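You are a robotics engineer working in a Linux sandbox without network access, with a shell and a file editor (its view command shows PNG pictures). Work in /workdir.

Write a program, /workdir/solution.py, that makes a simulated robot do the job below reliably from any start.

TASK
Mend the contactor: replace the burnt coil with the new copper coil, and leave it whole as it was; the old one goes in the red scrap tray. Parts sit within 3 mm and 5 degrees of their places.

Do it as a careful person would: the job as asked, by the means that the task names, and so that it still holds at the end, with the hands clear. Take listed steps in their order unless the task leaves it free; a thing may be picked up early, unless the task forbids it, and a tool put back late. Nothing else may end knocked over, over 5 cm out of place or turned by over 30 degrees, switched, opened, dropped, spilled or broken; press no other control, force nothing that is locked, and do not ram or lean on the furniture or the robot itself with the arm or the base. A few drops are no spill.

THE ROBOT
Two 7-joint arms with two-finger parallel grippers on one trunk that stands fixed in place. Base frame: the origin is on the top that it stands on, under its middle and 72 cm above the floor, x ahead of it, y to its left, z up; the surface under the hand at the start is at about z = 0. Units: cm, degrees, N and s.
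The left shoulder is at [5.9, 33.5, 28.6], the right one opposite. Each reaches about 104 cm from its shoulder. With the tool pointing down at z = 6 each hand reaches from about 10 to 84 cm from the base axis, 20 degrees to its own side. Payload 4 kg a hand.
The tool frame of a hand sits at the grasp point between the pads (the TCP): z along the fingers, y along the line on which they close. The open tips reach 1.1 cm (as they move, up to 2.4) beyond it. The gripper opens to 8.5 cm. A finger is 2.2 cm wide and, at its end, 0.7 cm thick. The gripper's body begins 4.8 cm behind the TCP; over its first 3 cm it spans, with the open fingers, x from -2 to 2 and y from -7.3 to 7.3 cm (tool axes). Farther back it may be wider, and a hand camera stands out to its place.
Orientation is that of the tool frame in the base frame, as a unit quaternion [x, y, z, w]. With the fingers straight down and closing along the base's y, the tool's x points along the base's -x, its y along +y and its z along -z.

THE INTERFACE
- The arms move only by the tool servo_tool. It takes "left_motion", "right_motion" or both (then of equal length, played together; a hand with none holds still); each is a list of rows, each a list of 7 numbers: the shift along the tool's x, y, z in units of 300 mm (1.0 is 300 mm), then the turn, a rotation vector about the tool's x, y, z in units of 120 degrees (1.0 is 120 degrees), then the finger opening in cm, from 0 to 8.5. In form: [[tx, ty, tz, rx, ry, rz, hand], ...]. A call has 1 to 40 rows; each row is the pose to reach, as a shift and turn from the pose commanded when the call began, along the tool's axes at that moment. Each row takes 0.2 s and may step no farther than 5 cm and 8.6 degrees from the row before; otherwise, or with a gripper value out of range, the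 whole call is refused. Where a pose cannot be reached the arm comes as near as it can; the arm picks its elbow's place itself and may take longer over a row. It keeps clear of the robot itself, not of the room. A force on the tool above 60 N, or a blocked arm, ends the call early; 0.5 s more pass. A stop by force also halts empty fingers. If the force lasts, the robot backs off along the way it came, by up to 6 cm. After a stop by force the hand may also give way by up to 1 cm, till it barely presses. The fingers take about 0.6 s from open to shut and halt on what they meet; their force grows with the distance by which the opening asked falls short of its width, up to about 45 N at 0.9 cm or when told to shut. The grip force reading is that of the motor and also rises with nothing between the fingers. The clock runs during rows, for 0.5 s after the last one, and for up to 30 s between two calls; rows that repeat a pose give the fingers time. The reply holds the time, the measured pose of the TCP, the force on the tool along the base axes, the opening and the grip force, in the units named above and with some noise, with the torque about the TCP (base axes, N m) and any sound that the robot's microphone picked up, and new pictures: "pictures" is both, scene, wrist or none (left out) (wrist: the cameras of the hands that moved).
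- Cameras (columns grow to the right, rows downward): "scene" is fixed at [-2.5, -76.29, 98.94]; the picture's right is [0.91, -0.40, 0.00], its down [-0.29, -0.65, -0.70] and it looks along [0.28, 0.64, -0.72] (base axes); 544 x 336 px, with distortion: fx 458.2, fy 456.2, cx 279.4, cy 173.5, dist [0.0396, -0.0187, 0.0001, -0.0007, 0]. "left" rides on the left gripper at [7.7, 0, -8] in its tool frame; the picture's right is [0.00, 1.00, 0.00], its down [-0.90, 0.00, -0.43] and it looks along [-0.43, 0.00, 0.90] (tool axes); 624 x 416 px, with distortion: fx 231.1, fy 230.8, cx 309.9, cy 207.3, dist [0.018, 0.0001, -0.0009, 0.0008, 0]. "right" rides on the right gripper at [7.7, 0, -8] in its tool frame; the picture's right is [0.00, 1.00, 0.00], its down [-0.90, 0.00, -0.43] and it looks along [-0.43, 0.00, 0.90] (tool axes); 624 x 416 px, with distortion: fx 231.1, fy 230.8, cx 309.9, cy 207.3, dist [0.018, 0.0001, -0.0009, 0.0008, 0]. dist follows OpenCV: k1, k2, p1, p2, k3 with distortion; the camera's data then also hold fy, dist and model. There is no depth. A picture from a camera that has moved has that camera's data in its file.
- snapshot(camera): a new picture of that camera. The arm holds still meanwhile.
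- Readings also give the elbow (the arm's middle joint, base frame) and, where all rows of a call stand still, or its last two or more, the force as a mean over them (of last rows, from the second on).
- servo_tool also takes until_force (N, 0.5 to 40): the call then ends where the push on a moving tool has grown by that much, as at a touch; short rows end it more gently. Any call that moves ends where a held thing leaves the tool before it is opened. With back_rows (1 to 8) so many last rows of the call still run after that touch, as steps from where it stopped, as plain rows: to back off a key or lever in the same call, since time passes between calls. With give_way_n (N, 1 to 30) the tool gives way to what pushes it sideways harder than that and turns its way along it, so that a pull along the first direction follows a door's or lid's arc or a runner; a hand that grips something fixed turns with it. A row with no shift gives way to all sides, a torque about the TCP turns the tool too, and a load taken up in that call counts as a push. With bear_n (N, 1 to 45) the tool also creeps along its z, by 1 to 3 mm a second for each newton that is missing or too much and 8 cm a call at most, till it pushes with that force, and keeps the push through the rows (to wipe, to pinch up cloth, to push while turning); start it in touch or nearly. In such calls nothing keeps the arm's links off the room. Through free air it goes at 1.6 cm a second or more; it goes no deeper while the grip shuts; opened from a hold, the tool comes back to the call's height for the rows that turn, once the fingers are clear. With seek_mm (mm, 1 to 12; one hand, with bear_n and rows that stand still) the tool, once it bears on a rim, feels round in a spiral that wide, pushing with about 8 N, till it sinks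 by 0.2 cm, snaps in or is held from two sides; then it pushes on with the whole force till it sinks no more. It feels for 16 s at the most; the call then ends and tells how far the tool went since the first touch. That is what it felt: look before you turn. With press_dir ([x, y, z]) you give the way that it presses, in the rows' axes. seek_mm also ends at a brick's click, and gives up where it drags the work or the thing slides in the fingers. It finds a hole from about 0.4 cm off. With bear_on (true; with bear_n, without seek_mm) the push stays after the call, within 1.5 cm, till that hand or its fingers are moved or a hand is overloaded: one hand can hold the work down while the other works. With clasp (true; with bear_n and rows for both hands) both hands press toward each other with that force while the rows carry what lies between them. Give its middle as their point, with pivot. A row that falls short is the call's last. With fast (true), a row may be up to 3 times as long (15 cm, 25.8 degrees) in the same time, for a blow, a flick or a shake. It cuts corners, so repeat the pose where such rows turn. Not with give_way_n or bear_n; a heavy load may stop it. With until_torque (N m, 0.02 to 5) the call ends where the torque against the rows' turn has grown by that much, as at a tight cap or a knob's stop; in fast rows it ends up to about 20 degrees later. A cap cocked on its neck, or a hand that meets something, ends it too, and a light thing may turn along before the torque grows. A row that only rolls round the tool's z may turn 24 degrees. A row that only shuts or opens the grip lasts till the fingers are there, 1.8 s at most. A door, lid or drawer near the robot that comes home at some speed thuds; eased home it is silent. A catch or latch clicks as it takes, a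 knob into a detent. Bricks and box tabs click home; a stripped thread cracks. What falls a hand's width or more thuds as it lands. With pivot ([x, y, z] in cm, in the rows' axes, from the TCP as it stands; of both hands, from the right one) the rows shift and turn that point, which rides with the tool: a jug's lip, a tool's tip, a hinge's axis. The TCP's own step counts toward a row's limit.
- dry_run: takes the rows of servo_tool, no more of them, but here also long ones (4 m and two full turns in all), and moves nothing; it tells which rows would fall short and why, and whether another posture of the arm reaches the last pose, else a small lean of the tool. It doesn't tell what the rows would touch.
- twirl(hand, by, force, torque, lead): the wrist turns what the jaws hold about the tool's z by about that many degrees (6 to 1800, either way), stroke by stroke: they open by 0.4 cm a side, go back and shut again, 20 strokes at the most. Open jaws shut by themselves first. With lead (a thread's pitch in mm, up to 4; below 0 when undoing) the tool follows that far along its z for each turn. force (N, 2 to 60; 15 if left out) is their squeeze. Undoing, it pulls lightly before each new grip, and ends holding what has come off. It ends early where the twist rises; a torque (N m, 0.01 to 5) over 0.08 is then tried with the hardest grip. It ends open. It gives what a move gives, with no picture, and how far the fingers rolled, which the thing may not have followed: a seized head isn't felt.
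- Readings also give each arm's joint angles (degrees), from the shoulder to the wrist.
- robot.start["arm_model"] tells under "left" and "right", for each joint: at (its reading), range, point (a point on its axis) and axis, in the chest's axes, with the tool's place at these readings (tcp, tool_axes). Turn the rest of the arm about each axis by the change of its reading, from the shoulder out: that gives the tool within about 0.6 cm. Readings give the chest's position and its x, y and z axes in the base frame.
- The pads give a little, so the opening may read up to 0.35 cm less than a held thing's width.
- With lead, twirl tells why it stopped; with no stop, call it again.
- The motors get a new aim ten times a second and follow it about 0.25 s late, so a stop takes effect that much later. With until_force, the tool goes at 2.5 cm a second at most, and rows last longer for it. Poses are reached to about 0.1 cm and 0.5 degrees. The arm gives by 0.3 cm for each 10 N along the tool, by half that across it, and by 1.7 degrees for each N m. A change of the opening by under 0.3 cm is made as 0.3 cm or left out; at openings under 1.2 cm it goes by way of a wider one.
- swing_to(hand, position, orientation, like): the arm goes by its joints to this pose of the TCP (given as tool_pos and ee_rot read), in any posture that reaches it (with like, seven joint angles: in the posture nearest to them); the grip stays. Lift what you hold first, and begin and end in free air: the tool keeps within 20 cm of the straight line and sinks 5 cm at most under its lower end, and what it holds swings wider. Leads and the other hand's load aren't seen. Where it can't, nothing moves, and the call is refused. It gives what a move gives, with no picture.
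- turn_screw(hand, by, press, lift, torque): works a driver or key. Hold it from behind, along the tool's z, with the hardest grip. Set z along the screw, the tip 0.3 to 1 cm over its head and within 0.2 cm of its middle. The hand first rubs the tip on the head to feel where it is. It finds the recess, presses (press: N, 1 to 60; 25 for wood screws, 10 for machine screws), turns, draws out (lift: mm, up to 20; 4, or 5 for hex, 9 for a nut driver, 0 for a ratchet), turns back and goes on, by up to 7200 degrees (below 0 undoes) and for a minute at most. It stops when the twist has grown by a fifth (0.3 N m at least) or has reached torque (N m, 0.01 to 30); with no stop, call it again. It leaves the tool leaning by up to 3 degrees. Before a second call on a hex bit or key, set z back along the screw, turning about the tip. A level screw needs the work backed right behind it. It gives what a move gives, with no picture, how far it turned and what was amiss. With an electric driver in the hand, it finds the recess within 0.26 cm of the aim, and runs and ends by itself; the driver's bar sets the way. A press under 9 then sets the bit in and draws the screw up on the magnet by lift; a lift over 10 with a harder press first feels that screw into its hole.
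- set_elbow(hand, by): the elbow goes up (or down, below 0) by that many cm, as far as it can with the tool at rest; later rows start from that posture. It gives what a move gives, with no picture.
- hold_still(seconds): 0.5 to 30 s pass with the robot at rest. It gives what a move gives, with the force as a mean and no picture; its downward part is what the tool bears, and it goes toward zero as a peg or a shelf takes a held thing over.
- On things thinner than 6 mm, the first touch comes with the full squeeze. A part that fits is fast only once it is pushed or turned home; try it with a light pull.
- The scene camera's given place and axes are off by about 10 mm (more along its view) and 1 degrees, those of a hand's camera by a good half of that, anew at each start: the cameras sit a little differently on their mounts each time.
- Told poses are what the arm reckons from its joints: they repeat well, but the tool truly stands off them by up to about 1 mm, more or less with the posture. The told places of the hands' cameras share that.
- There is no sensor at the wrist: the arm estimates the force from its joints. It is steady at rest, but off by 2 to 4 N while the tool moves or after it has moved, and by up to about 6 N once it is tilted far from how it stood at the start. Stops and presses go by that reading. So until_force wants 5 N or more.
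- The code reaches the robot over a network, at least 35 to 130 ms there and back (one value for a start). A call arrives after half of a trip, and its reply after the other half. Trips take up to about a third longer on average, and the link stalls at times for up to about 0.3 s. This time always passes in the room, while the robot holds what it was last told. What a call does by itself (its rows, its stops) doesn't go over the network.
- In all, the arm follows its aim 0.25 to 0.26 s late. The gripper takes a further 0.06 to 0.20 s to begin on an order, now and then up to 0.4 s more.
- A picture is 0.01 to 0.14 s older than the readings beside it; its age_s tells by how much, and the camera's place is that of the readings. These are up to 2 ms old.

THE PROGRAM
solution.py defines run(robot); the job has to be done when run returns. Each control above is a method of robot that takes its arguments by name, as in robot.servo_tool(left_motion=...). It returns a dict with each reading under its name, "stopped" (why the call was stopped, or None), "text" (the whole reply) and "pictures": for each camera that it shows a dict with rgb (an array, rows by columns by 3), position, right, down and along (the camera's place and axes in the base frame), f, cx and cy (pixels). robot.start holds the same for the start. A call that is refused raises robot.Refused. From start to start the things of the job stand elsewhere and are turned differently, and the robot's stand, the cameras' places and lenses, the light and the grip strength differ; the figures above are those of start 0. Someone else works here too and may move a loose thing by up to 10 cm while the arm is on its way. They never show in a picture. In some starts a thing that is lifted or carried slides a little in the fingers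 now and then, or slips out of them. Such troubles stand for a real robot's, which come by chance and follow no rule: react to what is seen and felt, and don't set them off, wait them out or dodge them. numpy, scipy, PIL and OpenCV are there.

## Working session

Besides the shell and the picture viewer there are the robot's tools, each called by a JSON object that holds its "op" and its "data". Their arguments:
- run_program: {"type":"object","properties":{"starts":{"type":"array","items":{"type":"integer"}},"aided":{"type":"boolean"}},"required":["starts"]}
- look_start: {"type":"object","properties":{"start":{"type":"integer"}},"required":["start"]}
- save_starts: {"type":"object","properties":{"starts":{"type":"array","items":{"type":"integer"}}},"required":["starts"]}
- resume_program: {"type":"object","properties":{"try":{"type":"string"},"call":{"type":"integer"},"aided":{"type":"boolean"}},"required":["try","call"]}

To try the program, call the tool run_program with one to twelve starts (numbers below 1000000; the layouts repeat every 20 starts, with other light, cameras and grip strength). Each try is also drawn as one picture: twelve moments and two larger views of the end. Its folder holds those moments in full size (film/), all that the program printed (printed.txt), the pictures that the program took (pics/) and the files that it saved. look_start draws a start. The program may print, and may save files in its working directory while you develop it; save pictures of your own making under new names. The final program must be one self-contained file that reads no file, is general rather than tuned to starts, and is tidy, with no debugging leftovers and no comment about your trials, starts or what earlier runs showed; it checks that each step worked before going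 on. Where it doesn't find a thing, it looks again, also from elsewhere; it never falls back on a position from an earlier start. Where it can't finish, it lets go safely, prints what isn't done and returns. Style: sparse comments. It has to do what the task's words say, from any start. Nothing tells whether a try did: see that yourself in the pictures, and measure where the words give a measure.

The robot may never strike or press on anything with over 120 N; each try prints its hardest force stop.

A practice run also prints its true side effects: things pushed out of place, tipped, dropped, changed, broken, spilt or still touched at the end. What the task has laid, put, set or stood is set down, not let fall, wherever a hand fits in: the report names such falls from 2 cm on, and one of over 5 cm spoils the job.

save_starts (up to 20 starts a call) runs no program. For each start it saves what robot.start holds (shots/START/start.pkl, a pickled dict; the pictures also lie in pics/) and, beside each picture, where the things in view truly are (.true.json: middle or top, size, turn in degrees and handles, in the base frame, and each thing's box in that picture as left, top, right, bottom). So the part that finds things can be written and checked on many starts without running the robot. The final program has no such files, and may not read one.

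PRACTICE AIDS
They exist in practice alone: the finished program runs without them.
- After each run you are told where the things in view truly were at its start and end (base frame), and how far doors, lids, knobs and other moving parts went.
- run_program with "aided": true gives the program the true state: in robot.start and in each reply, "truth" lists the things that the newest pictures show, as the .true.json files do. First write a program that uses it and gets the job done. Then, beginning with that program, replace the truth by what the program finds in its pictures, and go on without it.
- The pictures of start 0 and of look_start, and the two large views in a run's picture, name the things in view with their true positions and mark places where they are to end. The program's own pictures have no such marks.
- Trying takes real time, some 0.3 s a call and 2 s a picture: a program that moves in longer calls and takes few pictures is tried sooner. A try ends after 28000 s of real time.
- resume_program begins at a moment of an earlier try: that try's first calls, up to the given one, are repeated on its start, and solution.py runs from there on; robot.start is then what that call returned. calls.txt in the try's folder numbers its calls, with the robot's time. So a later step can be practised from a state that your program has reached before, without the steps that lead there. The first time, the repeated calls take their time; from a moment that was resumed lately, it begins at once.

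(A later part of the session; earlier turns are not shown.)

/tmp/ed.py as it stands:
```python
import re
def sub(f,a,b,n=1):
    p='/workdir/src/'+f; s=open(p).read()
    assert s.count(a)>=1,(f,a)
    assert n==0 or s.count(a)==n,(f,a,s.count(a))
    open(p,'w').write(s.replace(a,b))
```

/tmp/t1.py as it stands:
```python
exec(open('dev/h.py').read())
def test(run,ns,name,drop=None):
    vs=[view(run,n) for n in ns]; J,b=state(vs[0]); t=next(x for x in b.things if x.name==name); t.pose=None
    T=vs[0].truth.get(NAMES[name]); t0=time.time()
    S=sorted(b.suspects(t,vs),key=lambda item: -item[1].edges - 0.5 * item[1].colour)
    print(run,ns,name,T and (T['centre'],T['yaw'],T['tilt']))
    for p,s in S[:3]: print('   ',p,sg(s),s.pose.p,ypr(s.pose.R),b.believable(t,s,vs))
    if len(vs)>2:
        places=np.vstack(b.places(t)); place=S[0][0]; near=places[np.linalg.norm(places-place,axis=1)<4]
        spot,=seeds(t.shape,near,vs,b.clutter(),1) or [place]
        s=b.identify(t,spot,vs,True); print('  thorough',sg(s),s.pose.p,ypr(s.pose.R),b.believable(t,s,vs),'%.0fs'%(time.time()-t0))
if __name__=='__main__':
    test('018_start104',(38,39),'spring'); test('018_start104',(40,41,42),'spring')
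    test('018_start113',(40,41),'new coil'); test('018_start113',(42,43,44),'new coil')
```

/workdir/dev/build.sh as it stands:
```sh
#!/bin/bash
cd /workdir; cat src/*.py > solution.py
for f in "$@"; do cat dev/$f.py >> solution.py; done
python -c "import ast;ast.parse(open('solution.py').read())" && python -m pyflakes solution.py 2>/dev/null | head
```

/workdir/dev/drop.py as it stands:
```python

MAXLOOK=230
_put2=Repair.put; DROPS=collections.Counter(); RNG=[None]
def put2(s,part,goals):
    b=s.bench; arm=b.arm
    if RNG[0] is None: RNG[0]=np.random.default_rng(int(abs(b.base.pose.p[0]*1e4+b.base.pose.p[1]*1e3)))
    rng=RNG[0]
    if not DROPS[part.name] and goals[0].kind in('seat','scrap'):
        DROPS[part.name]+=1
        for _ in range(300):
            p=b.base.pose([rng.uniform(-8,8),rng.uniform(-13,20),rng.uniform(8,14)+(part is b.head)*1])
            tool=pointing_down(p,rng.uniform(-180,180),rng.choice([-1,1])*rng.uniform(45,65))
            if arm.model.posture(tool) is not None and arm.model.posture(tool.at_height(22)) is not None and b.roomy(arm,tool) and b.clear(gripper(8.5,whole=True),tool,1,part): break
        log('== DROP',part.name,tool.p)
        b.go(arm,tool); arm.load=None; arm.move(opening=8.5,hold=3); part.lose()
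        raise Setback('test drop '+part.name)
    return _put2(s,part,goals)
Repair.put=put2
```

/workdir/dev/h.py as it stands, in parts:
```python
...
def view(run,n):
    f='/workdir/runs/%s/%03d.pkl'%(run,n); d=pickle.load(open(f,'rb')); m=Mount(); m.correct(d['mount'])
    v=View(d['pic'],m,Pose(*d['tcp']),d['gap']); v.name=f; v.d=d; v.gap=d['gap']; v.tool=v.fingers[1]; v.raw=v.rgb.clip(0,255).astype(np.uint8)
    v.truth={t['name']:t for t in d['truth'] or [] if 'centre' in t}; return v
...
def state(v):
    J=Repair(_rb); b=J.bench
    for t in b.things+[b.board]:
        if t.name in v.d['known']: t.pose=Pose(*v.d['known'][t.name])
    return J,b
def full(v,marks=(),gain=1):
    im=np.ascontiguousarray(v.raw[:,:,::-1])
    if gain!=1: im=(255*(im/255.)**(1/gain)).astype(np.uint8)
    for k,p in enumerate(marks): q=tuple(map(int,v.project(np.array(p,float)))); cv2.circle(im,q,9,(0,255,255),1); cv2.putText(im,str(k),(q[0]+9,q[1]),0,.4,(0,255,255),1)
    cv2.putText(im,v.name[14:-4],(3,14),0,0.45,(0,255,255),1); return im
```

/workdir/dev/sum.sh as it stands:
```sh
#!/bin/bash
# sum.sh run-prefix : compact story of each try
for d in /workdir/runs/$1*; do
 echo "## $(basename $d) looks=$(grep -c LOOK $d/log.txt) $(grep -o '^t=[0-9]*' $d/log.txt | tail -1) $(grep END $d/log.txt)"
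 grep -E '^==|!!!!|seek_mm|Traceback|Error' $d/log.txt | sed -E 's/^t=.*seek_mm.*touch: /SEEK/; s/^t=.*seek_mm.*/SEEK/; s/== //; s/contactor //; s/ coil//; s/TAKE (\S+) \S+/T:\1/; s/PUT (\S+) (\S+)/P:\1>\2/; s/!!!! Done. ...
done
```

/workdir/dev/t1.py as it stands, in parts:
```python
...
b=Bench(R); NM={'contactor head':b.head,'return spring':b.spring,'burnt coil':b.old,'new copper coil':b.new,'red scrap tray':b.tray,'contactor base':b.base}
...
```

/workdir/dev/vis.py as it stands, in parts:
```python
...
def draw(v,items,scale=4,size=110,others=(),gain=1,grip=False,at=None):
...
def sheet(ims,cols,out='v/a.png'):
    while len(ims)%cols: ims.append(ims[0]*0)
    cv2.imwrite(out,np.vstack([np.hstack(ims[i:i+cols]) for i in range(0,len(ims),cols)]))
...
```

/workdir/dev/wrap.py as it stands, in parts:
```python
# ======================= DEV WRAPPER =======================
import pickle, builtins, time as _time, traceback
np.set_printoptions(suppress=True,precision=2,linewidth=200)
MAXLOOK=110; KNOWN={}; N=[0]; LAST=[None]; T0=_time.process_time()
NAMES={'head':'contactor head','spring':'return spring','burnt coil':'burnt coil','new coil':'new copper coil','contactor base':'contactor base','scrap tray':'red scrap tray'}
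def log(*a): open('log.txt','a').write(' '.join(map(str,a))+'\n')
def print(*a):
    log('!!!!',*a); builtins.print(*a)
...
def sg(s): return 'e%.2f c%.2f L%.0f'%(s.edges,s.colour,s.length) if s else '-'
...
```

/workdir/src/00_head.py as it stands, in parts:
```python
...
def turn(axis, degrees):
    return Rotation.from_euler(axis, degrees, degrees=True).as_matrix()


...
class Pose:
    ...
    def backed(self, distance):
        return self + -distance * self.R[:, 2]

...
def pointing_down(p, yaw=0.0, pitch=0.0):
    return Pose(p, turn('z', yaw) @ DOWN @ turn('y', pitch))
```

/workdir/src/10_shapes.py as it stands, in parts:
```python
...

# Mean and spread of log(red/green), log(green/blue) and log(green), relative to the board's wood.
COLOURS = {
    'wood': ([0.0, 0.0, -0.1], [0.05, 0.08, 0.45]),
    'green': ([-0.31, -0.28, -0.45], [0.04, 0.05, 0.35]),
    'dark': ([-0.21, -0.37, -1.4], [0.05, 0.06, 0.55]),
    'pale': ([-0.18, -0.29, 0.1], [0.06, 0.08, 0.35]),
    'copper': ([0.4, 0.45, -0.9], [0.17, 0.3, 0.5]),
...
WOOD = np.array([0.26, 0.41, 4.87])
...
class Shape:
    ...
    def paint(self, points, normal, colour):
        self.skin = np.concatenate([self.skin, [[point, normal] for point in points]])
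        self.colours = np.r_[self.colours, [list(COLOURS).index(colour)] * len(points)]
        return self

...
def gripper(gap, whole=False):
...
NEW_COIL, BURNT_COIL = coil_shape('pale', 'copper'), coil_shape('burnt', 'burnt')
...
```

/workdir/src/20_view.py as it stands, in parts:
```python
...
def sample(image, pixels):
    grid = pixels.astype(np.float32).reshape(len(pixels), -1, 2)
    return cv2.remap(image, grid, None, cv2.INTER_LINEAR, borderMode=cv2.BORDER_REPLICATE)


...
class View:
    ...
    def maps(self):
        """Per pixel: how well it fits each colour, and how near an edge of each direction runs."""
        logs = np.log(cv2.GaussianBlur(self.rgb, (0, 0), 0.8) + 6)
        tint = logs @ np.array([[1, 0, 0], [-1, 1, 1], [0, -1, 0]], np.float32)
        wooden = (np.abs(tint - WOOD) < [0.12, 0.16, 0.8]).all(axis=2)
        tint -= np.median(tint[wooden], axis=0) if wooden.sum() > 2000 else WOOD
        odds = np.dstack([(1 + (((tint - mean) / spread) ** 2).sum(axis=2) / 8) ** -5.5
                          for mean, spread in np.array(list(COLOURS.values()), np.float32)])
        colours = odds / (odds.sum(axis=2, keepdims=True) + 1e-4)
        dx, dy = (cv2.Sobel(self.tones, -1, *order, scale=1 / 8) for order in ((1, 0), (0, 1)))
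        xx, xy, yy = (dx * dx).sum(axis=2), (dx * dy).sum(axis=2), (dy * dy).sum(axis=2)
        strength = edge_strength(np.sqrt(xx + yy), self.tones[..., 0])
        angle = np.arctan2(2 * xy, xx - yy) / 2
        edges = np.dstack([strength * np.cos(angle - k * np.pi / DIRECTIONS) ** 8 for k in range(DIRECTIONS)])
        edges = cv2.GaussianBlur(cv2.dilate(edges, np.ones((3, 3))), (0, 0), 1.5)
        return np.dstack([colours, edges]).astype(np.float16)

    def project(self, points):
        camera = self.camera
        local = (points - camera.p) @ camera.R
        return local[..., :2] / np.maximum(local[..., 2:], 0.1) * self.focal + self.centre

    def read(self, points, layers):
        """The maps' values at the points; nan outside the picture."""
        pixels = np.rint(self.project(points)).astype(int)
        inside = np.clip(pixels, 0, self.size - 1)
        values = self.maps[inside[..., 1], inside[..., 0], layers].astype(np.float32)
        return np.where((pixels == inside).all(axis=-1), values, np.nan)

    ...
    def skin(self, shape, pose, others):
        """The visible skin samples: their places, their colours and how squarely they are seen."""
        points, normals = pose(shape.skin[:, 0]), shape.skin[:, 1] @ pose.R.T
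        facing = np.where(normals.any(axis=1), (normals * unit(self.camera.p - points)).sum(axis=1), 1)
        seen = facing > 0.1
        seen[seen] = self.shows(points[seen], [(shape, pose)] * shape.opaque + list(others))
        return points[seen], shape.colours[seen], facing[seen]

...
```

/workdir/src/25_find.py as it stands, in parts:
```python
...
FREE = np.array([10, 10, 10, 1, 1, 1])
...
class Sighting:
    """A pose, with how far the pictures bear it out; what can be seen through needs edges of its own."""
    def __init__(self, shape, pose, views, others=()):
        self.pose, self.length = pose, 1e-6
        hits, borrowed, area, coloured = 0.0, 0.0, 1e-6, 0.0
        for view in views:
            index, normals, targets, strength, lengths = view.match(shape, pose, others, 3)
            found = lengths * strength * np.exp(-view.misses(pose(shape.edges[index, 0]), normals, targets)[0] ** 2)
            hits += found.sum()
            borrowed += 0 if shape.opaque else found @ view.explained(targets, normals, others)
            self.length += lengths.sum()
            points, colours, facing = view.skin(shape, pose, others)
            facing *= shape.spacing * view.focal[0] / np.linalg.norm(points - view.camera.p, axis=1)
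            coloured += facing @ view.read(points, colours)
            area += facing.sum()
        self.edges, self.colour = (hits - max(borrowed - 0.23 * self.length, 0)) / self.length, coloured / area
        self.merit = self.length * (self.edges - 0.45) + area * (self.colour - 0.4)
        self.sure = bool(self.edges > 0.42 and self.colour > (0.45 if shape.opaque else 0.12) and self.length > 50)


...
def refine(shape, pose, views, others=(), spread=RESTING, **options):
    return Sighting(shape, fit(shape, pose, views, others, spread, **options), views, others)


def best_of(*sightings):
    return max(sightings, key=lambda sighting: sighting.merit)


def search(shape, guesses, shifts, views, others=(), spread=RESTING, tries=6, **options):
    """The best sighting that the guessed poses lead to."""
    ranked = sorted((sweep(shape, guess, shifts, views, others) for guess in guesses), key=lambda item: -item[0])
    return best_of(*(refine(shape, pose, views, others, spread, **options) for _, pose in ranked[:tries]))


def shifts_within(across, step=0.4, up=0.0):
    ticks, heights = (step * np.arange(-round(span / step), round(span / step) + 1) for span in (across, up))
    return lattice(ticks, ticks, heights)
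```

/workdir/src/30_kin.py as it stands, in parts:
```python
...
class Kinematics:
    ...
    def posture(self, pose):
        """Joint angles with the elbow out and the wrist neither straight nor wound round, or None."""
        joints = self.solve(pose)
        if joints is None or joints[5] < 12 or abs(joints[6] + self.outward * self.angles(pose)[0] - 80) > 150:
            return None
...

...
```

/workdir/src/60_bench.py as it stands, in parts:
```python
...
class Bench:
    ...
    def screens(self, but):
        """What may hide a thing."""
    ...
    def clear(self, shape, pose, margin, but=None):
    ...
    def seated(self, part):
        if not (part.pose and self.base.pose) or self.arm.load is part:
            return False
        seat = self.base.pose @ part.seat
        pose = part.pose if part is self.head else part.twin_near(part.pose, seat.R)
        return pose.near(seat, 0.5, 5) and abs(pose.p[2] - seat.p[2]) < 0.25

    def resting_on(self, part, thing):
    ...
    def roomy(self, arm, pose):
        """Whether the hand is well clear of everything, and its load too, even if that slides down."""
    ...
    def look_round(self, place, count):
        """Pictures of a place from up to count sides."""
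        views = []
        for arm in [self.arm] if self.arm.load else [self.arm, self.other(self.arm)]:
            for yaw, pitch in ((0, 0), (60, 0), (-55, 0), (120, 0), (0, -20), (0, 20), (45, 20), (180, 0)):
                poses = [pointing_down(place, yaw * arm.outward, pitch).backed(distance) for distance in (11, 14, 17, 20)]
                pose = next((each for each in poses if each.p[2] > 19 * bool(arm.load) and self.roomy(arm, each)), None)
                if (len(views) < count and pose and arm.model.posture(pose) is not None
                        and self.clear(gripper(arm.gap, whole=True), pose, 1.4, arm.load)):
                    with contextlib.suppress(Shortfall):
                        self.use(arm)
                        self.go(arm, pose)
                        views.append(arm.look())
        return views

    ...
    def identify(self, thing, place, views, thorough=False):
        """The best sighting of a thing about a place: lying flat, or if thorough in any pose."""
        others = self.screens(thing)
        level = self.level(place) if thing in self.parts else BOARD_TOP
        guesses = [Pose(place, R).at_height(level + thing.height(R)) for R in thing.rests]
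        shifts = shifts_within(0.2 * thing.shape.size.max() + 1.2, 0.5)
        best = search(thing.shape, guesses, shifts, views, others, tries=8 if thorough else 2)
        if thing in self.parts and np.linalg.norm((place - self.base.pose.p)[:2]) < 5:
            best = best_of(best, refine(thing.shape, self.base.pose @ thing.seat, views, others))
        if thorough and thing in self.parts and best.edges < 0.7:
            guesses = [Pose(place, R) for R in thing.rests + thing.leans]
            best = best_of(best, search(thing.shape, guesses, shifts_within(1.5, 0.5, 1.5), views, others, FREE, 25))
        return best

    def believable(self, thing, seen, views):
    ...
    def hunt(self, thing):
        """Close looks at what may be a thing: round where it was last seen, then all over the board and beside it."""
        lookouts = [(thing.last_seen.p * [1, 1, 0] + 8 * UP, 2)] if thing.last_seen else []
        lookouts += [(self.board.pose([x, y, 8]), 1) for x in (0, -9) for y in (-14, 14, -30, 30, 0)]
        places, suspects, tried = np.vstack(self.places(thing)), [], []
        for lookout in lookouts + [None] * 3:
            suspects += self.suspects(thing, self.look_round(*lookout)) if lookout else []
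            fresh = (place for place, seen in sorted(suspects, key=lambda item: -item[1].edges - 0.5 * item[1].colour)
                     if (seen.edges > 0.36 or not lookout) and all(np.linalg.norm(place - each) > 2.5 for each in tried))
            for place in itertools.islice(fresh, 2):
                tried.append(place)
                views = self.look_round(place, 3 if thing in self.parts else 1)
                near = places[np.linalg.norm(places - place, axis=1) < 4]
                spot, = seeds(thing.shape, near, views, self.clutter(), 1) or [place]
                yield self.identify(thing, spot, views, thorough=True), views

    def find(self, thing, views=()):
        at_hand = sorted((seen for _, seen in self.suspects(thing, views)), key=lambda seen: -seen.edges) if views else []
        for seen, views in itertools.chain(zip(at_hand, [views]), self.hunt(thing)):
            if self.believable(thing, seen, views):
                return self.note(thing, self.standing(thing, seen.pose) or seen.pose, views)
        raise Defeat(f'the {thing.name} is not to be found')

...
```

```bash
cd /workdir; for r in 104 106 111; do echo "#### $r"; n=$(grep -n 'test drop' runs/022_start$r/log.txt | head -1 | cut -d: -f1); sed -n "$n,$((n+95))p" runs/022_start$r/log.txt | grep -E 'TRUTH burnt|found|confirm burnt|hold |!!!!|LOOK' | sed 's/  */ /g' | tr '\n' ';' | sed 's/ LOOK \([0-9]*\) [a-z]*;/L\1 /g' | cut -c1-1100; echo; done; grep -E 'identify' runs/022_start102/log.txt | awk '$0~/\[ *[6-8]\.[0-9]* +-[4-7]\./' | head -5
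```

```text
#### 104
!!!! Setback: test drop burnt coil.;L22 L23 L24 L25 L26 L27  found burnt coil [42.31 2.34 3.1 ] ypr [134.6 -0. 90. ] d [-0.09 0.14 0. ];L28 L29 L30 L31  hold burnt coil left 3.8 False 4.6 [ 44.6 -15. 0. ];L32  confirm burnt coil True e0.88 c0.48 L328 [42.3 2.28 3.1 ] ypr [134.5 -0. 90. ] d [-0.1 0.08 -0. ];L33  confirm burnt coil False e0.87 c0.21 L511 [42.3 2.28 3.1 ] ypr [134.5 -0. 90. ] d [-0.1 0.08 -0. ];!!!! Setback: the burnt coil is not where it was.;L34 L35 L36 L37 

#### 106
!!!! Setback: test drop burnt coil.;L22 L23 L24 L25 L26 L27 L28 L29 L30 L31  found burnt coil [10.86 12.68 1.6 ] ypr [ 141.9 -0. -180. ] d [-0.54 -0.02 -0.5 ];L32 L33 L34 L35  hold burnt coil right 4.4 False 6.2 [-38.1 -15. -0. ];L36  confirm burnt coil False e0.43 c0.14 L394 [10.86 12.68 1.6 ] ypr [ 141.9 -0. -180. ] d [-0.54 -0.02 -0.5 ];

#### 111
!!!! Setback: test drop burnt coil.;L31 L32 L33 L34 L35 L36  found burnt coil [25.8 30.79 2.5 ] ypr [-45.3 0. -0. ] d [ 0.1 -0.01 0. ];L37 L38 L39 L40  hold burnt coil right 4.4 True 6.2 [-45.3 0. -0. ];L41  confirm burnt coil False e0.72 c0.43 L667 [25.8 30.79 2.5 ] ypr [-45.3 0. -0. ] d [ 0.1 -0.01 0. ];!!!! Setback: the burnt coil is not where it was.;L42 

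   identify burnt coil [ 6.97 -5.67  1.6 ] e0.52 c0.74 L830 [ 7.18 -5.52  1.9 ] [-56.9 -90.  160.6]
   identify burnt coil [ 9.36 -4.05  1.6 ] e0.52 c0.73 L829 [ 7.19 -5.51  1.9 ] [-52.8 -90.  157.1]
   identify burnt coil [ 4.56 -4.09  1.6 ] e0.51 c0.73 L809 [ 7.06 -5.56  2.2 ] [13.1  0.  90. ]
   identify burnt coil [ 5.39 -8.08  1.6 ] e0.40 c0.77 L828 [ 7.21 -5.59  1.9 ] [-41.9 -90.  153. ]
   identify burnt coil [ 6.95 -2.47  1.6 ] e0.29 c0.50 L609 [ 6.99 -4.55  1.6 ] [  15.5    0.  -180. ]
```

```bash
cd /workdir; cat > /tmp/a.py <<'E'
exec(open('dev/h.py').read())
ims=[]
for run,n in (('022_start104',32),('022_start104',33),('022_start111',41),('022_start106',36),('022_start106',29),('022_start106',30),('022_start106',31),('022_start111',34)):
    v=view(run,n); J,b=state(v); P=b.old.pose or (Pose([10.86,12.68,1.6],turn('z',141.9)@turn('x',180)) if '106' in run else Pose([25.8,30.79,2.5],turn('z',-45.3)))
    ims.append(draw(v,[(BURNT_COIL,P)],size=150,scale=2,gain=1.5))
    pts,c,f=v.skin(BURNT_COIL,P,[]); rgb=sample(v.rgb,v.project(pts))[:,0]
    logs=np.log(cv2.GaussianBlur(v.rgb,(0,0),.8)+6); M=np.array([[1,0,0],[-1,1,1],[0,-1,0]]); tint=logs@M; w=(np.abs(tint-WOOD)<[.12,.16,.8]).all(2)
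    t=np.log(rgb+6)@M-np.median(tint[w],0)
    print(run,n,'wood',np.median(tint[w],0),w.sum(),'coil',np.percentile(t,[15,50,85],axis=0).T.ravel(),'odds',np.array([np.nanmean(v.read(pts,np.full(len(pts),k))) for k in range(8)]))
sheet(ims,4)
E
python /tmp/a.py
```

```text
022_start104 32 wood [0.31 0.43 4.72] 67012 coil [-0.05  0.05  0.08 -0.28 -0.06  0.02 -2.45 -1.66 -1.31] odds [0.13 0.   0.01 0.   0.37 0.44 0.04 0.  ]
022_start104 33 wood [0.31 0.44 4.61] 69620 coil [-0.17  0.05  0.1  -0.36 -0.07 -0.   -2.59 -1.76 -1.51] odds [0.08 0.   0.24 0.   0.39 0.22 0.07 0.  ]
022_start111 41 wood [0.29 0.46 4.65] 80395 coil [-0.14 -0.12 -0.01 -0.32 -0.3  -0.21 -2.34 -0.66 -0.31] odds [0.01 0.   0.09 0.32 0.01 0.55 0.01 0.  ]
022_start106 36 wood [0.29 0.42 4.47] 41877 coil [-0.26 -0.15 -0.12 -0.36 -0.32 -0.3  -2.29 -0.4  -0.14] odds [0.   0.01 0.37 0.47 0.01 0.13 0.01 0.  ]
022_start106 29 wood [0.28 0.44 4.83] 86845 coil [-0.07  0.09  0.14 -0.26 -0.23 -0.15 -2.32 -2.22 -0.8 ] odds [0.01 0.01 0.01 0.03 0.17 0.63 0.15 0.  ]
022_start106 30 wood [0.28 0.44 4.62] 48548 coil [-0.13 -0.11 -0.09 -0.3  -0.29 -0.27 -0.67 -0.6  -0.51] odds [0.   0.01 0.13 0.23 0.01 0.6  0.01 0.  ]
022_start106 31 wood [0.29 0.41 4.58] 48802 coil [-0.14 -0.12 -0.09 -0.31 -0.29 -0.27 -0.62 -0.52 -0.41] odds [0.   0.   0.13 0.34 0.01 0.5  0.01 0.  ]
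022_start111 34 wood [0.25 0.45 4.79] 60402 coil [-0.12 -0.1   0.02 -0.3  -0.28 -0.11 -1.71 -0.69 -0.43] odds [0.05 0.   0.05 0.22 0.08 0.58 0.03 0.  ]
```

View /workdir/v/a.png

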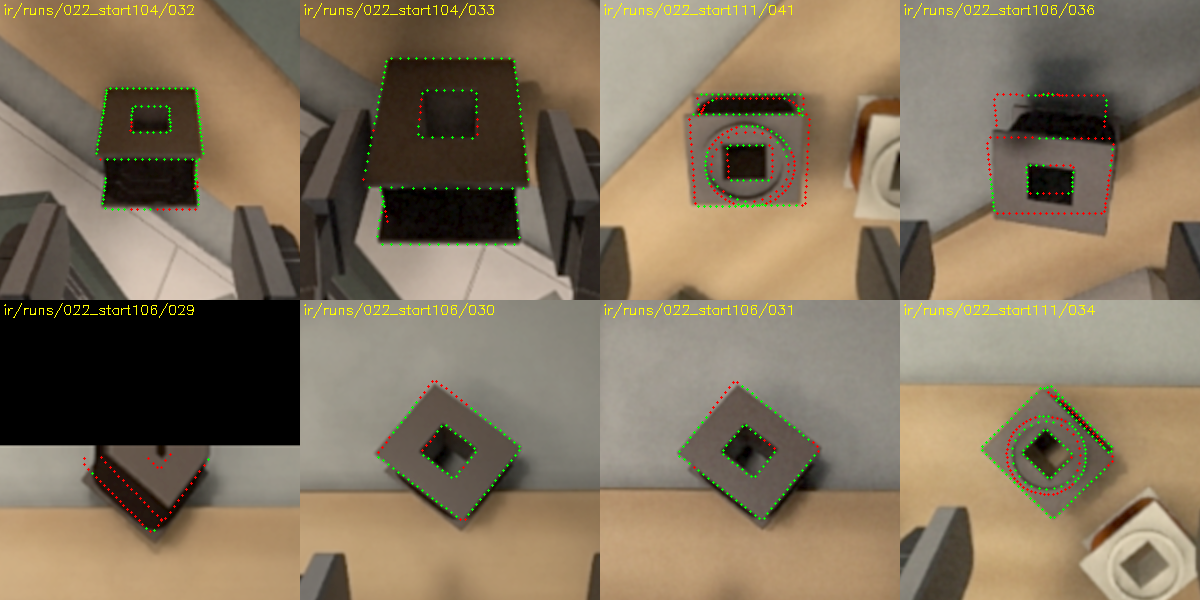

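```bash
cd /workdir; cat > /tmp/e9.py <<'E'
exec(open('/tmp/ed.py').read())
s=open('/workdir/src/00_head.py').read()
a=s.index('# Mean and spread'); b=s.index('WOOD = ') if 'WOOD = ' in s else None
print(a,b)
E
grep -n "Mean and spread" src/*.py; grep -n "COLOURS" src/*.py
cat > /tmp/e9.py <<'E'
exec(open('/tmp/ed.py').read())
s=open('/workdir/src/10_shapes.py').read()
a=s.index('# Mean and spread'); b=s.index('WOOD = ')
s=s[:a]+'''COLOURS = ['wood', 'green', 'dark', 'pale', 'copper', 'burnt', 'red', 'blue']
# The colours that may show a tint; its mean and spread in log(red/green), log(green/blue), log(green), from the wood's.
TINTS = {
    'wood': ([0.0, 0.0, -0.1], [0.05, 0.08, 0.45]),
    'green': ([-0.31, -0.28, -0.45], [0.04, 0.05, 0.35]),
    'dark': ([-0.21, -0.37, -1.4], [0.05, 0.06, 0.55]),
    'pale': ([-0.18, -0.29, 0.1], [0.06, 0.08, 0.35]),
    'copper': ([0.4, 0.45, -0.9], [0.17, 0.3, 0.5]),
    'burnt': ([-0.06, -0.26, -1.4], [0.06, 0.06, 0.55]),
    'burnt, dark or pale': ([-0.14, -0.3, -0.5], [0.04, 0.04, 0.25]),
    'burnt or copper': ([0.06, -0.08, -1.7], [0.05, 0.1, 0.4]),
    'red': ([1.0, -0.22, -1.0], [0.3, 0.1, 0.5]),
    'blue': ([-0.62, -0.9, -0.4], [0.15, 0.15, 0.4]),
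}
'''+s[b:]
s=s.replace("list(COLOURS).index(colour)","COLOURS.index(colour)")
open('/workdir/src/10_shapes.py','w').write(s)
sub('20_view.py','''np.array(list(COLOURS.values()), np.float32)])
        colours = odds / (odds.sum(axis=2, keepdims=True) + 1e-4)
''','''np.array(list(TINTS.values()), np.float32)])
        shares = np.array([[colour in names for colour in COLOURS] for names in TINTS], np.float32)
        colours = odds / (odds.sum(axis=2, keepdims=True) + 1e-4) @ shares
''')
sub('25_find.py','''        self.sure = bool(self.edges > 0.42 and self.colour > (0.45 if shape.opaque else 0.12) and self.length > 50)
''','''        least = 1.35 - 2 * self.edges if shape.opaque else 0
        self.sure = bool(self.edges > 0.42 and self.colour > max(least, 0.12) and self.length > 50)
''')
sub('60_bench.py','''        if thorough and thing in self.parts and best.edges < 0.7:
            guesses = [Pose(place, R) for R in thing.rests + thing.leans]
            best = best_of(best, search(thing.shape, guesses, shifts_within(1.5, 0.5, 1.5), views, others, FREE, 25))
        return best
''','''        if thorough and thing in self.parts:
            best = best_of(best, refine(thing.shape, best.pose, views, others, FREE))
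            if best.edges < 0.75:
                guesses = [Pose(place, R) for R in thing.rests + thing.leans]
                best = best_of(best, search(thing.shape, guesses, shifts_within(1.5, 0.5, 1.5), views, others, FREE, 25))
        return best
''')
sub('60_bench.py','''            return False
        return thing not in self.parts or (''','''            return False
        rival = {self.old: self.new, self.new: self.old}.get(thing)
        if rival and Sighting(rival.shape, pose, views, self.screens(thing)).colour > seen.colour:
            return False
        return thing not in self.parts or (''')
sub('60_bench.py','''                yield self.identify(thing, spot, views, thorough=True), views
''','''                if thing in self.parts and np.linalg.norm(spot - place) > 2:
                    views += self.look_round(spot, 2)
                yield self.identify(thing, spot, views, thorough=True), views
''')
E
python /tmp/e9.py; grep -E 'LOOK|identify|found' runs/022_start106/log.txt | sed -n '/LOOK 23/,/found/p' | sed 's/  */ /g' | cut -c1-120
cat > /tmp/t5.py <<'E'
exec(open('/tmp/t1.py').read().split("if __name__")[0])
test('022_start106',(29,30,31),'burnt coil')
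for run,ns,name in (('022_start104',(33,),'burnt coil'),('022_start111',(41,),'burnt coil'),('022_start111',(41,),'new coil'),('022_start106',(36,),'burnt coil'),('018_start113',(49,),'new coil'),('018_start109',(19,),'burnt coil'),('018_start109',(20,),'burnt coil'),('018_start109',(25,),'new coil'),('018_start109',(26,),'new coil'),('018_start109',(30,),'new coil'),('018_start109',(42,),'contactor base'),('018_start109',(29,),'contactor base')):
    vs=[view(run,n) for n in ns]; J,b=state(vs[0]); t=next(x for x in b.things if x.name==name)
    print(run,ns,name,[sg(Sighting(s,t.pose,vs,b.screens(t))) for s in ((BURNT_COIL,NEW_COIL) if 'coil' in name else (t.shape,))])
E
python /tmp/t5.py
```

```text
src/10_shapes.py:5:# Mean and spread of log(red/green), log(green/blue) and log(green), relative to the board's wood.
src/10_shapes.py:6:COLOURS = {
src/10_shapes.py:57:        self.colours = np.r_[self.colours, [list(COLOURS).index(colour)] * len(points)]
src/20_view.py:69:                          for mean, spread in np.array(list(COLOURS.values()), np.float32)])
src/25_find.py:64:    layers = np.r_[len(COLOURS) + np.arange(DIRECTIONS), np.unique(shape.colours)]
src/25_find.py:92:                           np.r_[len(COLOURS) + turns % DIRECTIONS, colours])
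 LOOK 23 left
 LOOK 24 left
 identify burnt coil [10.94 12.54 1.6 ] e0.24 c0.80 L1136 [11.06 13.02 1.6 ] [143.5 -0. 0. ]
 identify burnt coil [12.54 14.95 1.6 ] e0.24 c0.81 L1135 [11.08 13.04 1.6 ] [142.9 0. -0. ]
 identify burnt coil [ 9.34 14.94 1.6 ] e0.26 c0.81 L1113 [11.35 13.01 1.6 ] [57.6 -0. 0. ]
 identify burnt coil [10.94 9.34 1.6 ] e0.19 c0.65 L747 [11.25 11.3 2.2 ] [62.5 -0. 90. ]
 identify burnt coil [ 8.54 10.94 1.6 ] e0.27 c0.82 L1179 [10.73 12.6 1.6 ] [142.2 0. 0. ]
 identify burnt coil [14.14 12.55 2.5 ] e0.26 c0.79 L754 [11.93 12.59 3.1 ] [47.4 -0. 90. ]
 identify burnt coil [25.29 -5.13 4.98] e0.43 c0.04 L494 [26.27 -4.07 4.14] [ 0.1 0. -180. ]
 LOOK 25 left
 LOOK 26 left
 LOOK 27 left
 identify burnt coil [25.29 -5.13 4.98] e0.49 c0.04 L111 [27.51 -5.96 2.5 ] [-87.9 3.7 121.8]
 LOOK 28 left
 identify burnt coil [25.29 -5.13 4.98] e0.39 c0.03 L279 [23.77 -6.25 4.14] [ -3.7 -0. 180. ]
 LOOK 29 left
 identify burnt coil [10.94 13.34 1.6 ] e0.49 c0.85 L219 [11.07 13.78 2.2 ] [137.3 0. 90. ]
 identify burnt coil [13.34 11.75 2.5 ] e0.38 c0.72 L408 [12.37 12.3 3.1 ] [50.7 0. 90. ]
 identify burnt coil [10.94 10.14 1.6 ] e0.37 c0.73 L367 [11.49 12.28 1.9 ] [ 94.7 -90. 52.2]
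 identify burnt coil [12.53 15.75 1.6 ] e0.34 c0.88 L141 [10.65 13.34 2.2 ] [-20.9 0. 90. ]
 identify burnt coil [21.35 3.76 2.5 ] e0.46 c0.03 L169 [23.15 4.02 2.8 ] [ -2.9 -90. 92.6]
 identify burnt coil [14.94 14.15 2.5 ] e0.26 c0.61 L417 [12.99 12.55 3.1 ] [106.8 0. 90. ]
 identify burnt coil [25.29 -5.13 4.98] e0.49 c0.04 L226 [26.52 -4.98 4.14] [ 89.3 -0. -180. ]
 LOOK 30 left
 LOOK 31 right
 identify burnt coil [10.14 13.34 1.6 ] e0.74 c0.55 L564 [10.86 12.68 1.6 ] [141.9 0. 180. ]
 found burnt coil [10.86 12.68 1.6 ] ypr [ 141.9 -0. -180. ] d [-0.54 -0.02 -0.5 ]
022_start106 (29, 30, 31) burnt coil ([11.4, 12.7, 2.1], 53.0, 160)
    [12.54 10.15  1.6 ] e0.31 c0.81 L1070 [11.39 12.08  1.9 ] [ 59. -90.  78.] False
    [10.94 12.54  1.6 ] e0.29 c0.82 L1377 [10.9  12.63  1.6 ] [140.   0.  -0.] False
    [12.54 14.95  1.6 ] e0.26 c0.81 L1426 [11.43 12.94  1.6 ] [55. -0.  0.] False
  thorough e0.79 c0.85 L978 [11.31 12.67  2.03] [140.  15. 168.] True 5s
022_start104 (33,) burnt coil ['e0.84 c0.77 L511', 'e0.84 c0.00 L511']
022_start111 (41,) burnt coil ['e0.43 c0.77 L668', 'e0.43 c0.59 L668']
022_start111 (41,) new coil ['e0.75 c0.10 L715', 'e0.75 c0.80 L715']
022_start106 (36,) burnt coil ['e0.28 c0.32 L365', 'e0.28 c0.48 L365']
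018_start113 (49,) new coil ['e0.00 c0.00 L0', 'e0.00 c0.00 L0']
018_start109 (19,) burnt coil ['e0.64 c0.85 L658', 'e0.64 c0.06 L658']
018_start109 (20,) burnt coil ['e0.62 c0.88 L517', 'e0.62 c0.05 L517']
018_start109 (25,) new coil ['e0.24 c0.09 L645', 'e0.24 c0.83 L645']
018_start109 (26,) new coil ['e0.59 c0.20 L916', 'e0.59 c0.78 L916']
018_start109 (30,) new coil ['e0.85 c0.13 L517', 'e0.85 c0.85 L517']
018_start109 (42,) contactor base ['e0.81 c0.78 L546']
018_start109 (29,) contactor base ['e0.85 c0.79 L849']
```

```bash
cd /workdir; cat > /tmp/e10.py <<'E'
exec(open('/tmp/ed.py').read())
sub('60_bench.py','''            for yaw, pitch in ((0, 0), (60, 0), (-55, 0), (120, 0), (0, -20), (0, 20), (45, 20), (180, 0)):
''','''            for pitch, yaw in itertools.product((0, -20, 45, 20), (0, 60, -55, 120, 180, -105)):
''')
sub('60_bench.py','''                poses = [pointing_down(place, yaw * arm.outward, pitch).backed(distance) for distance in (11, 14, 17, 20)]
                pose = next((each for each in poses if each.p[2] > 19 * bool(arm.load) and self.roomy(arm, each)), None)
                if (len(views) < count and pose and arm.model.posture(pose) is not None
                        and self.clear(gripper(arm.gap, whole=True), pose, 1.4, arm.load)):
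''','''                if len(views) == count:
                    return views
                poses = [pointing_down(place, yaw * arm.outward, pitch).backed(distance) for distance in (11, 14, 17, 20)]
                pose = next((each for each in poses if each.p[2] > 19 * bool(arm.load) and self.roomy(arm, each)), None)
                if (pose and self.clear(gripper(arm.gap, whole=True), pose, 1.4, arm.load)
                        and arm.model.posture(pose) is not None):
''')
sub('60_bench.py','''            fresh = (place for place, seen in sorted(suspects, key=lambda item: -item[1].edges - 0.5 * item[1].colour)
                     if (seen.edges > 0.36 or not lookout) and all(np.linalg.norm(place - each) > 2.5 for each in tried))
''','''            fresh = (place for place, seen in sorted(suspects, key=lambda item: -item[1].promise)
                     if (seen.promise > 0.6 or not lookout) and all(np.linalg.norm(place - each) > 2.5 for each in tried))
''')
sub('60_bench.py',"key=lambda seen: -seen.edges) if views","key=lambda seen: -seen.promise) if views")
sub('25_find.py','''        least = 1.35 - 2 * self.edges if shape.opaque else 0
        self.sure = bool(self.edges > 0.42 and self.colour > max(least, 0.12) and self.length > 50)
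''','''        self.promise = self.edges + 0.5 * self.colour
        self.sure = bool(self.edges > 0.42 and self.colour > 0.12 and self.length > 50
                         and (self.promise > 0.67 or not shape.opaque))
''')
sub('../dev/drop.py','rng.uniform(-8,8),rng.uniform(-13,20),rng.uniform(8,14)','rng.uniform(-6,7),rng.uniform(-13,20),rng.uniform(7,12)')
E
python /tmp/e10.py; dev/build.sh wrap drop
```

```text
(no output)
```

{"op": "run_program", "data": {"starts": [102,104,106,111], "aided": true}}

```text
start 102: the program ran to its end; ended at 956 s after 423 calls; force stops 0; side effects: none; picture: runs/023_start102/film.png
truly, at the start (base frame, cm): new copper coil middle [22.5, 25.9, 2.5], turned 122.0 degrees; contactor head middle [25.3, 0.0, 8.0], turned -90.0 degrees; red scrap tray top [27.8, -25.0, 1.3], turned -90.0 degrees; contactor leaflet middle [51.4, 3.7, 13.3], turned -91.0 degrees; contactor base middle [25.3, 0.0, 3.3], turned -90.0 degrees; red scrap tray middle [27.8, -25.0, 2.0], turned -90.0 degrees; repair kit board middle [25.8, 0.0, 0.5], turned -90.0 degrees
truly, at the end (base frame, cm): new copper coil middle [7.6, -0.8, 1.6], turned -116.0 degrees; return spring middle [25.0, -12.1, 1.9], turned -90.0 degrees; contactor head middle [24.8, 13.4, 4.3], turned -89.0 degrees; burnt coil middle [27.9, -25.0, 3.5], turned 170.0 degrees; red scrap tray top [27.8, -25.0, 1.3], turned -90.0 degrees; red scrap tray middle [27.8, -25.0, 2.0], turned -90.0 degrees; contactor base middle [25.3, 0.0, 3.3], turned -90.0 degrees; repair kit board middle [25.8, 0.0, 0.5], turned -90.0 degrees
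Setback: test drop burnt coil.
Setback: test drop new coil.
Stopped: the new coil is not to be found.
Not done: the new coil is not fitted in the mended contactor.
Not done: the spring is not fitted in the mended contactor.
Not done: the head is not fitted in the mended contactor.

start 104: the program ran to its end; ended at 941 s after 508 calls; force stops 0; side effects: none; picture: runs/023_start104/film.png
truly, at the start (base frame, cm): new copper coil middle [29.6, 17.5, 2.5], turned -7.0 degrees; contactor head middle [30.3, 5.0, 8.0], turned -90.0 degrees; red scrap tray top [32.8, -20.0, 1.3], turned -90.0 degrees; contactor leaflet middle [56.6, 2.2, 13.3], turned -93.0 degrees; red scrap tray middle [32.8, -20.0, 2.0], turned -90.0 degrees; contactor base middle [30.3, 5.0, 3.3], turned -90.0 degrees; repair kit board middle [30.8, 5.0, 0.5], turned -90.0 degrees
truly, at the end (base frame, cm): contactor head middle [30.3, 5.1, 8.0], turned -89.0 degrees; burnt coil middle [32.8, -19.9, 2.9], turned -30.0 degrees; red scrap tray top [32.8, -20.0, 1.3], turned -90.0 degrees; red scrap tray middle [32.8, -20.0, 2.0], turned -90.0 degrees
Setback: test drop burnt coil.
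Setback: test drop new coil.
Setback: test drop spring.
Setback: test drop head.
solution.py:1648: UserWarning: Gimbal lock detected. Setting third angle to zero since it is not possible to uniquely determine all angles.
  wrap(Bench,'find',pre=lambda s,t,*a:log('== FIND',t.name),post=lambda s,r,R,t,*a:log('   found',t.name,vs(t)))
Done: the new coil is in, the contactor is closed and the burnt coil is in the scrap tray.

start 106: the program ran to its end; ended at 1092 s after 590 calls; force stops 0; side effects: none; picture: runs/023_start106/film.png
truly, at the start (base frame, cm): new copper coil middle [30.5, 21.2, 2.5], turned -52.0 degrees; contactor head middle [25.3, -5.0, 8.0], turned -90.0 degrees; red scrap tray top [27.8, -30.0, 1.3], turned -90.0 degrees; contactor leaflet middle [51.6, 2.6, 13.3], turned -90.0 degrees; red scrap tray middle [27.8, -30.0, 2.0], turned -90.0 degrees; contactor base middle [25.3, -5.0, 3.3], turned -90.0 degrees; repair kit board middle [25.8, -5.0, 0.5], turned -90.0 degrees
truly, at the end (base frame, cm): contactor head middle [25.3, -5.0, 8.0], turned -90.0 degrees; burnt coil middle [27.8, -30.1, 2.9], turned -150.0 degrees; red scrap tray top [27.8, -30.0, 1.3], turned -90.0 degrees; red scrap tray middle [27.8, -30.0, 2.0], turned -90.0 degrees
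Setback: test drop burnt coil.
Setback: test drop new coil.
Setback: test drop spring.
solution.py:1648: UserWarning: Gimbal lock detected. Setting third angle to zero since it is not possible to uniquely determine all angles.
  wrap(Bench,'find',pre=lambda s,t,*a:log('== FIND',t.name),post=lambda s,r,R,t,*a:log('   found',t.name,vs(t)))
Setback: test drop head.
Done: the new coil is in, the contactor is closed and the burnt coil is in the scrap tray.

start 111: the program ran to its end; ended at 964 s after 521 calls; force stops 0; side effects: none; picture: runs/023_start111/film.png
truly, at the start (base frame, cm): new copper coil middle [30.6, 35.0, 2.5], turned 131.0 degrees; contactor head middle [35.3, 15.0, 8.0], turned -90.0 degrees; red scrap tray top [37.8, -10.0, 1.3], turned -90.0 degrees; contactor base middle [35.3, 15.0, 3.3], turned -90.0 degrees; red scrap tray middle [37.8, -10.0, 2.0], turned -90.0 degrees; repair kit board middle [35.8, 15.0, 0.5], turned -90.0 degrees; contactor leaflet middle [62.2, 11.6, 13.3], turned -93.0 degrees
truly, at the end (base frame, cm): contactor head middle [35.3, 15.0, 8.0], turned -90.0 degrees; burnt coil middle [37.8, -10.0, 2.9], turned 90.0 degrees; red scrap tray top [37.8, -10.0, 1.3], turned -90.0 degrees
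Setback: test drop burnt coil.
Setback: test drop new coil.
Setback: test drop spring.
Setback: test drop head.
solution.py:1648: UserWarning: Gimbal lock detected. Setting third angle to zero since it is not possible to uniquely determine all angles.
  wrap(Bench,'find',pre=lambda s,t,*a:log('== FIND',t.name),post=lambda s,r,R,t,*a:log('   found',t.name,vs(t)))
Done: the new coil is in, the contactor is closed and the burnt coil is in the scrap tray.
```

```bash
cd /workdir; W=1100 dev/sum.sh 023 | sed 's/!!!! Setback: test drop [a-z]*. REVIEW//g'; grep -hE 'DROP|found (new|spring|head|burnt)|hold [a-z ]*(left|right) [0-9.]* False' runs/023*/log.txt | sed 's/  */ /g' | cut -c1-110
```

```text
## 023_start102 looks=78 t=956 END cpu 217
FIND scrap tray FIND new T:head PULL head P:head>aside P:head>aside T:spring P:spring>aside T:burnt DROP burnt [21.31 18.93 11.73]  FIND burnt T:burnt P:burnt>scrap P:burnt>scrap T:new DROP new [20.46 -2.73 12.14]  FIND new !!!! Stopped: the new is not to be found. !!!! Not done: the new is not fitted in the mended contactor. !!!! Not done: the spring is not fitted in the mended contactor. !!!! Not done: the head is not fitted in the mended contactor. 

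## 023_start104 looks=112 t=941 END cpu 111
FIND scrap tray FIND new T:head PULL head P:head>aside T:spring P:spring>aside T:burnt DROP burnt [32.62  1.19 10.85]  FIND burnt T:burnt P:burnt>scrap T:new DROP new [26.57 18.83 11.75]  FIND new T:new P:new>seat T:spring DROP spring [25.49  4.38 12.19]  FIND spring T:spring P:spring>seat T:spring P:spring>seat T:head DROP head [24.52 -6.43 12.91]  FIND head T:head P:head>seat FIND head T:head P:head>seat REVIEW DONE 

## 023_start106 looks=119 t=1092 END cpu 122
FIND scrap tray FIND new T:head PULL head P:head>aside T:spring P:spring>aside T:burnt DROP burnt [ 21.48 -15.77  11.04]  FIND burnt T:burnt P:burnt>scrap T:new DROP new [ 21.39 -16.01  11.17]  FIND new T:new P:new>seat T:spring DROP spring [ 26.57 -15.91  12.02]  FIND spring T:spring P:spring>seat FIND spring T:spring P:spring>seat T:head DROP head [21.58 12.09 12.97]  FIND head T:head P:head>seat T:head P:head>seat FIND head T:head P:head>seat REVIEW DONE 

## 023_start111 looks=114 t=964 END cpu 113
FIND scrap tray FIND new T:head PULL head P:head>aside T:spring P:spring>aside T:burnt DROP burnt [37.17 33.71 12.87]  FIND burnt T:burnt P:burnt>scrap T:new DROP new [30.46 33.65 10.16]  FIND new T:new P:new>seat P:new>aside FIND new T:new P:new>seat T:spring DROP spring [30.03 29.9  11.49]  FIND spring T:spring P:spring>seat T:head DROP head [33.36 33.95 10.27]  FIND head T:head P:head>seat T:head P:head>seat REVIEW DONE 

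 found new coil [22.47 26.28 2.5 ] ypr [32.2 -0. -0. ] d [-0.03 0.38 0. ]
== DROP burnt coil [21.31 18.93 11.73]
 found burnt coil [26.89 20.88 3.1 ] ypr [29.5 0. 90. ] d [-0.11 0.08 0. ]
 hold burnt coil left 3.8 False 5.6 [-60.5 -0. -0. ]
== DROP new coil [20.46 -2.73 12.14]
 found new coil lost
 found new coil [29.55 17.65 2.5 ] ypr [83.1 -0. -0. ] d [-0.05 0.15 0. ]
== DROP burnt coil [32.62 1.19 10.85]
 found burnt coil [30.7 -2.46 4.2 ] ypr [67.2 -2.2 1.5] d [-0.1 0.14 0. ]
 hold burnt coil left 4.4 False 6.2 [67.6 12.8 1.6]
== DROP new coil [26.57 18.83 11.75]
 found new coil [25.44 23.35 2.5 ] ypr [89.1 0. -0. ] d [-0.06 0.15 0. ]
== DROP spring [25.49 4.38 12.19]
 found spring [13.95 2.04 1. ] ypr [-0. 0. -0.] d [-0.05 -0.06 0. ]
 hold spring right 2.72 False 4.5200000000000005 [180. -0. 0.]
== DROP head [24.52 -6.43 12.91]
 found head [26.16 -5.7 4.7 ] ypr [30.3 90. 0. ] d [0.06 0. 0. ]
 hold head right 5.6 False 7.3999999999999995 [30.3 30. -0. ]
 found head [30.27 18.63 4.3 ] ypr [ 0.1 -0. 0. ] d [ 0.07 -0.07 0. ]
 found new coil [30.44 21.22 2.5 ] ypr [37.6 -0. 0. ] d [-0.06 0.02 0. ]
== DROP burnt coil [ 21.48 -15.77 11.04]
 found burnt coil [ 18.57 -19.31 2.5 ] ypr [50.8 0. -0. ] d [-0.03 -0.11 0. ]
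== DROP new coil [ 21.39 -16.01 11.17]
 found new coil [ 19.09 -18.64 2.5 ] ypr [39. 0. -0.] d [-0.01 -0.14 0. ]
== DROP spring [ 26.57 -15.91 12.02]
 found spring [ 26.4 -16.78 2.26] ypr [-126.2 90. 0. ] d [-0. -0.18 -0.04]
 hold spring left 2.72 False 4.5200000000000005 [53.8 30. 0. ]
 found spring [ 25.35 -17.21 1.9 ] ypr [-0. -0. 0.] d [-0.05 -0.11 0. ]
== DROP head [21.58 12.09 12.97]
 found head [20.19 5.7 4.44] ypr [ 85.5 23.4 179.9] d [-0.01 -0. -0.26]
 hold head left 5.6 False 7.3999999999999995 [ 85.5 -21.6 -0.1]
 hold head left 5.6 False 7.3999999999999995 [ 60. -30. 0.]
 found head [25.92 8.67 4.3 ] ypr [-120.3 0. 0. ] d [-0.08 -0.13 0. ]
 found new coil [30.6 35.11 2.5 ] ypr [40.6 0. 0. ] d [0. 0.11 0. ]
== DROP burnt coil [37.17 33.71 12.87]
 found burnt coil [33.6 29.12 2.5 ] ypr [125.8 0. -0. ] d [0.1 0.02 0. ]
== DROP new coil [30.46 33.65 10.16]
 found new coil [34.4 29.22 3.1 ] ypr [108.3 0. 90. ] d [0.1 0.02 0. ]
 hold new coil left 3.8 False 5.6 [18.3 30. -0. ]
 found new coil [28.41 25.88 2.5 ] ypr [164.8 0. -0. ] d [0.11 0.08 0. ]
== DROP spring [30.03 29.9 11.49]
 found spring [31.36 33.11 1.9 ] ypr [-0. 0. 0.] d [-0.04 0.01 0. ]
== DROP head [33.36 33.95 10.27]
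 found head [35.79 36.1 4.7 ] ypr [46.8 90. 0. ] d [0.09 0.1 0. ]
 hold head left 5.6 False 7.3999999999999995 [-133.2 -30. 0. ]
```

```bash
cd /workdir; sed -i 's/^import pickle, builtins, time as _time, traceback/import pickle, builtins, time as _time, traceback, warnings\nwarnings.simplefilter("ignore")/; s/MAXLOOK=110/MAXLOOK=200/' dev/wrap.py; dev/build.sh wrap; rm -rf runs/00* runs/010*
```

```text
(no output)
```

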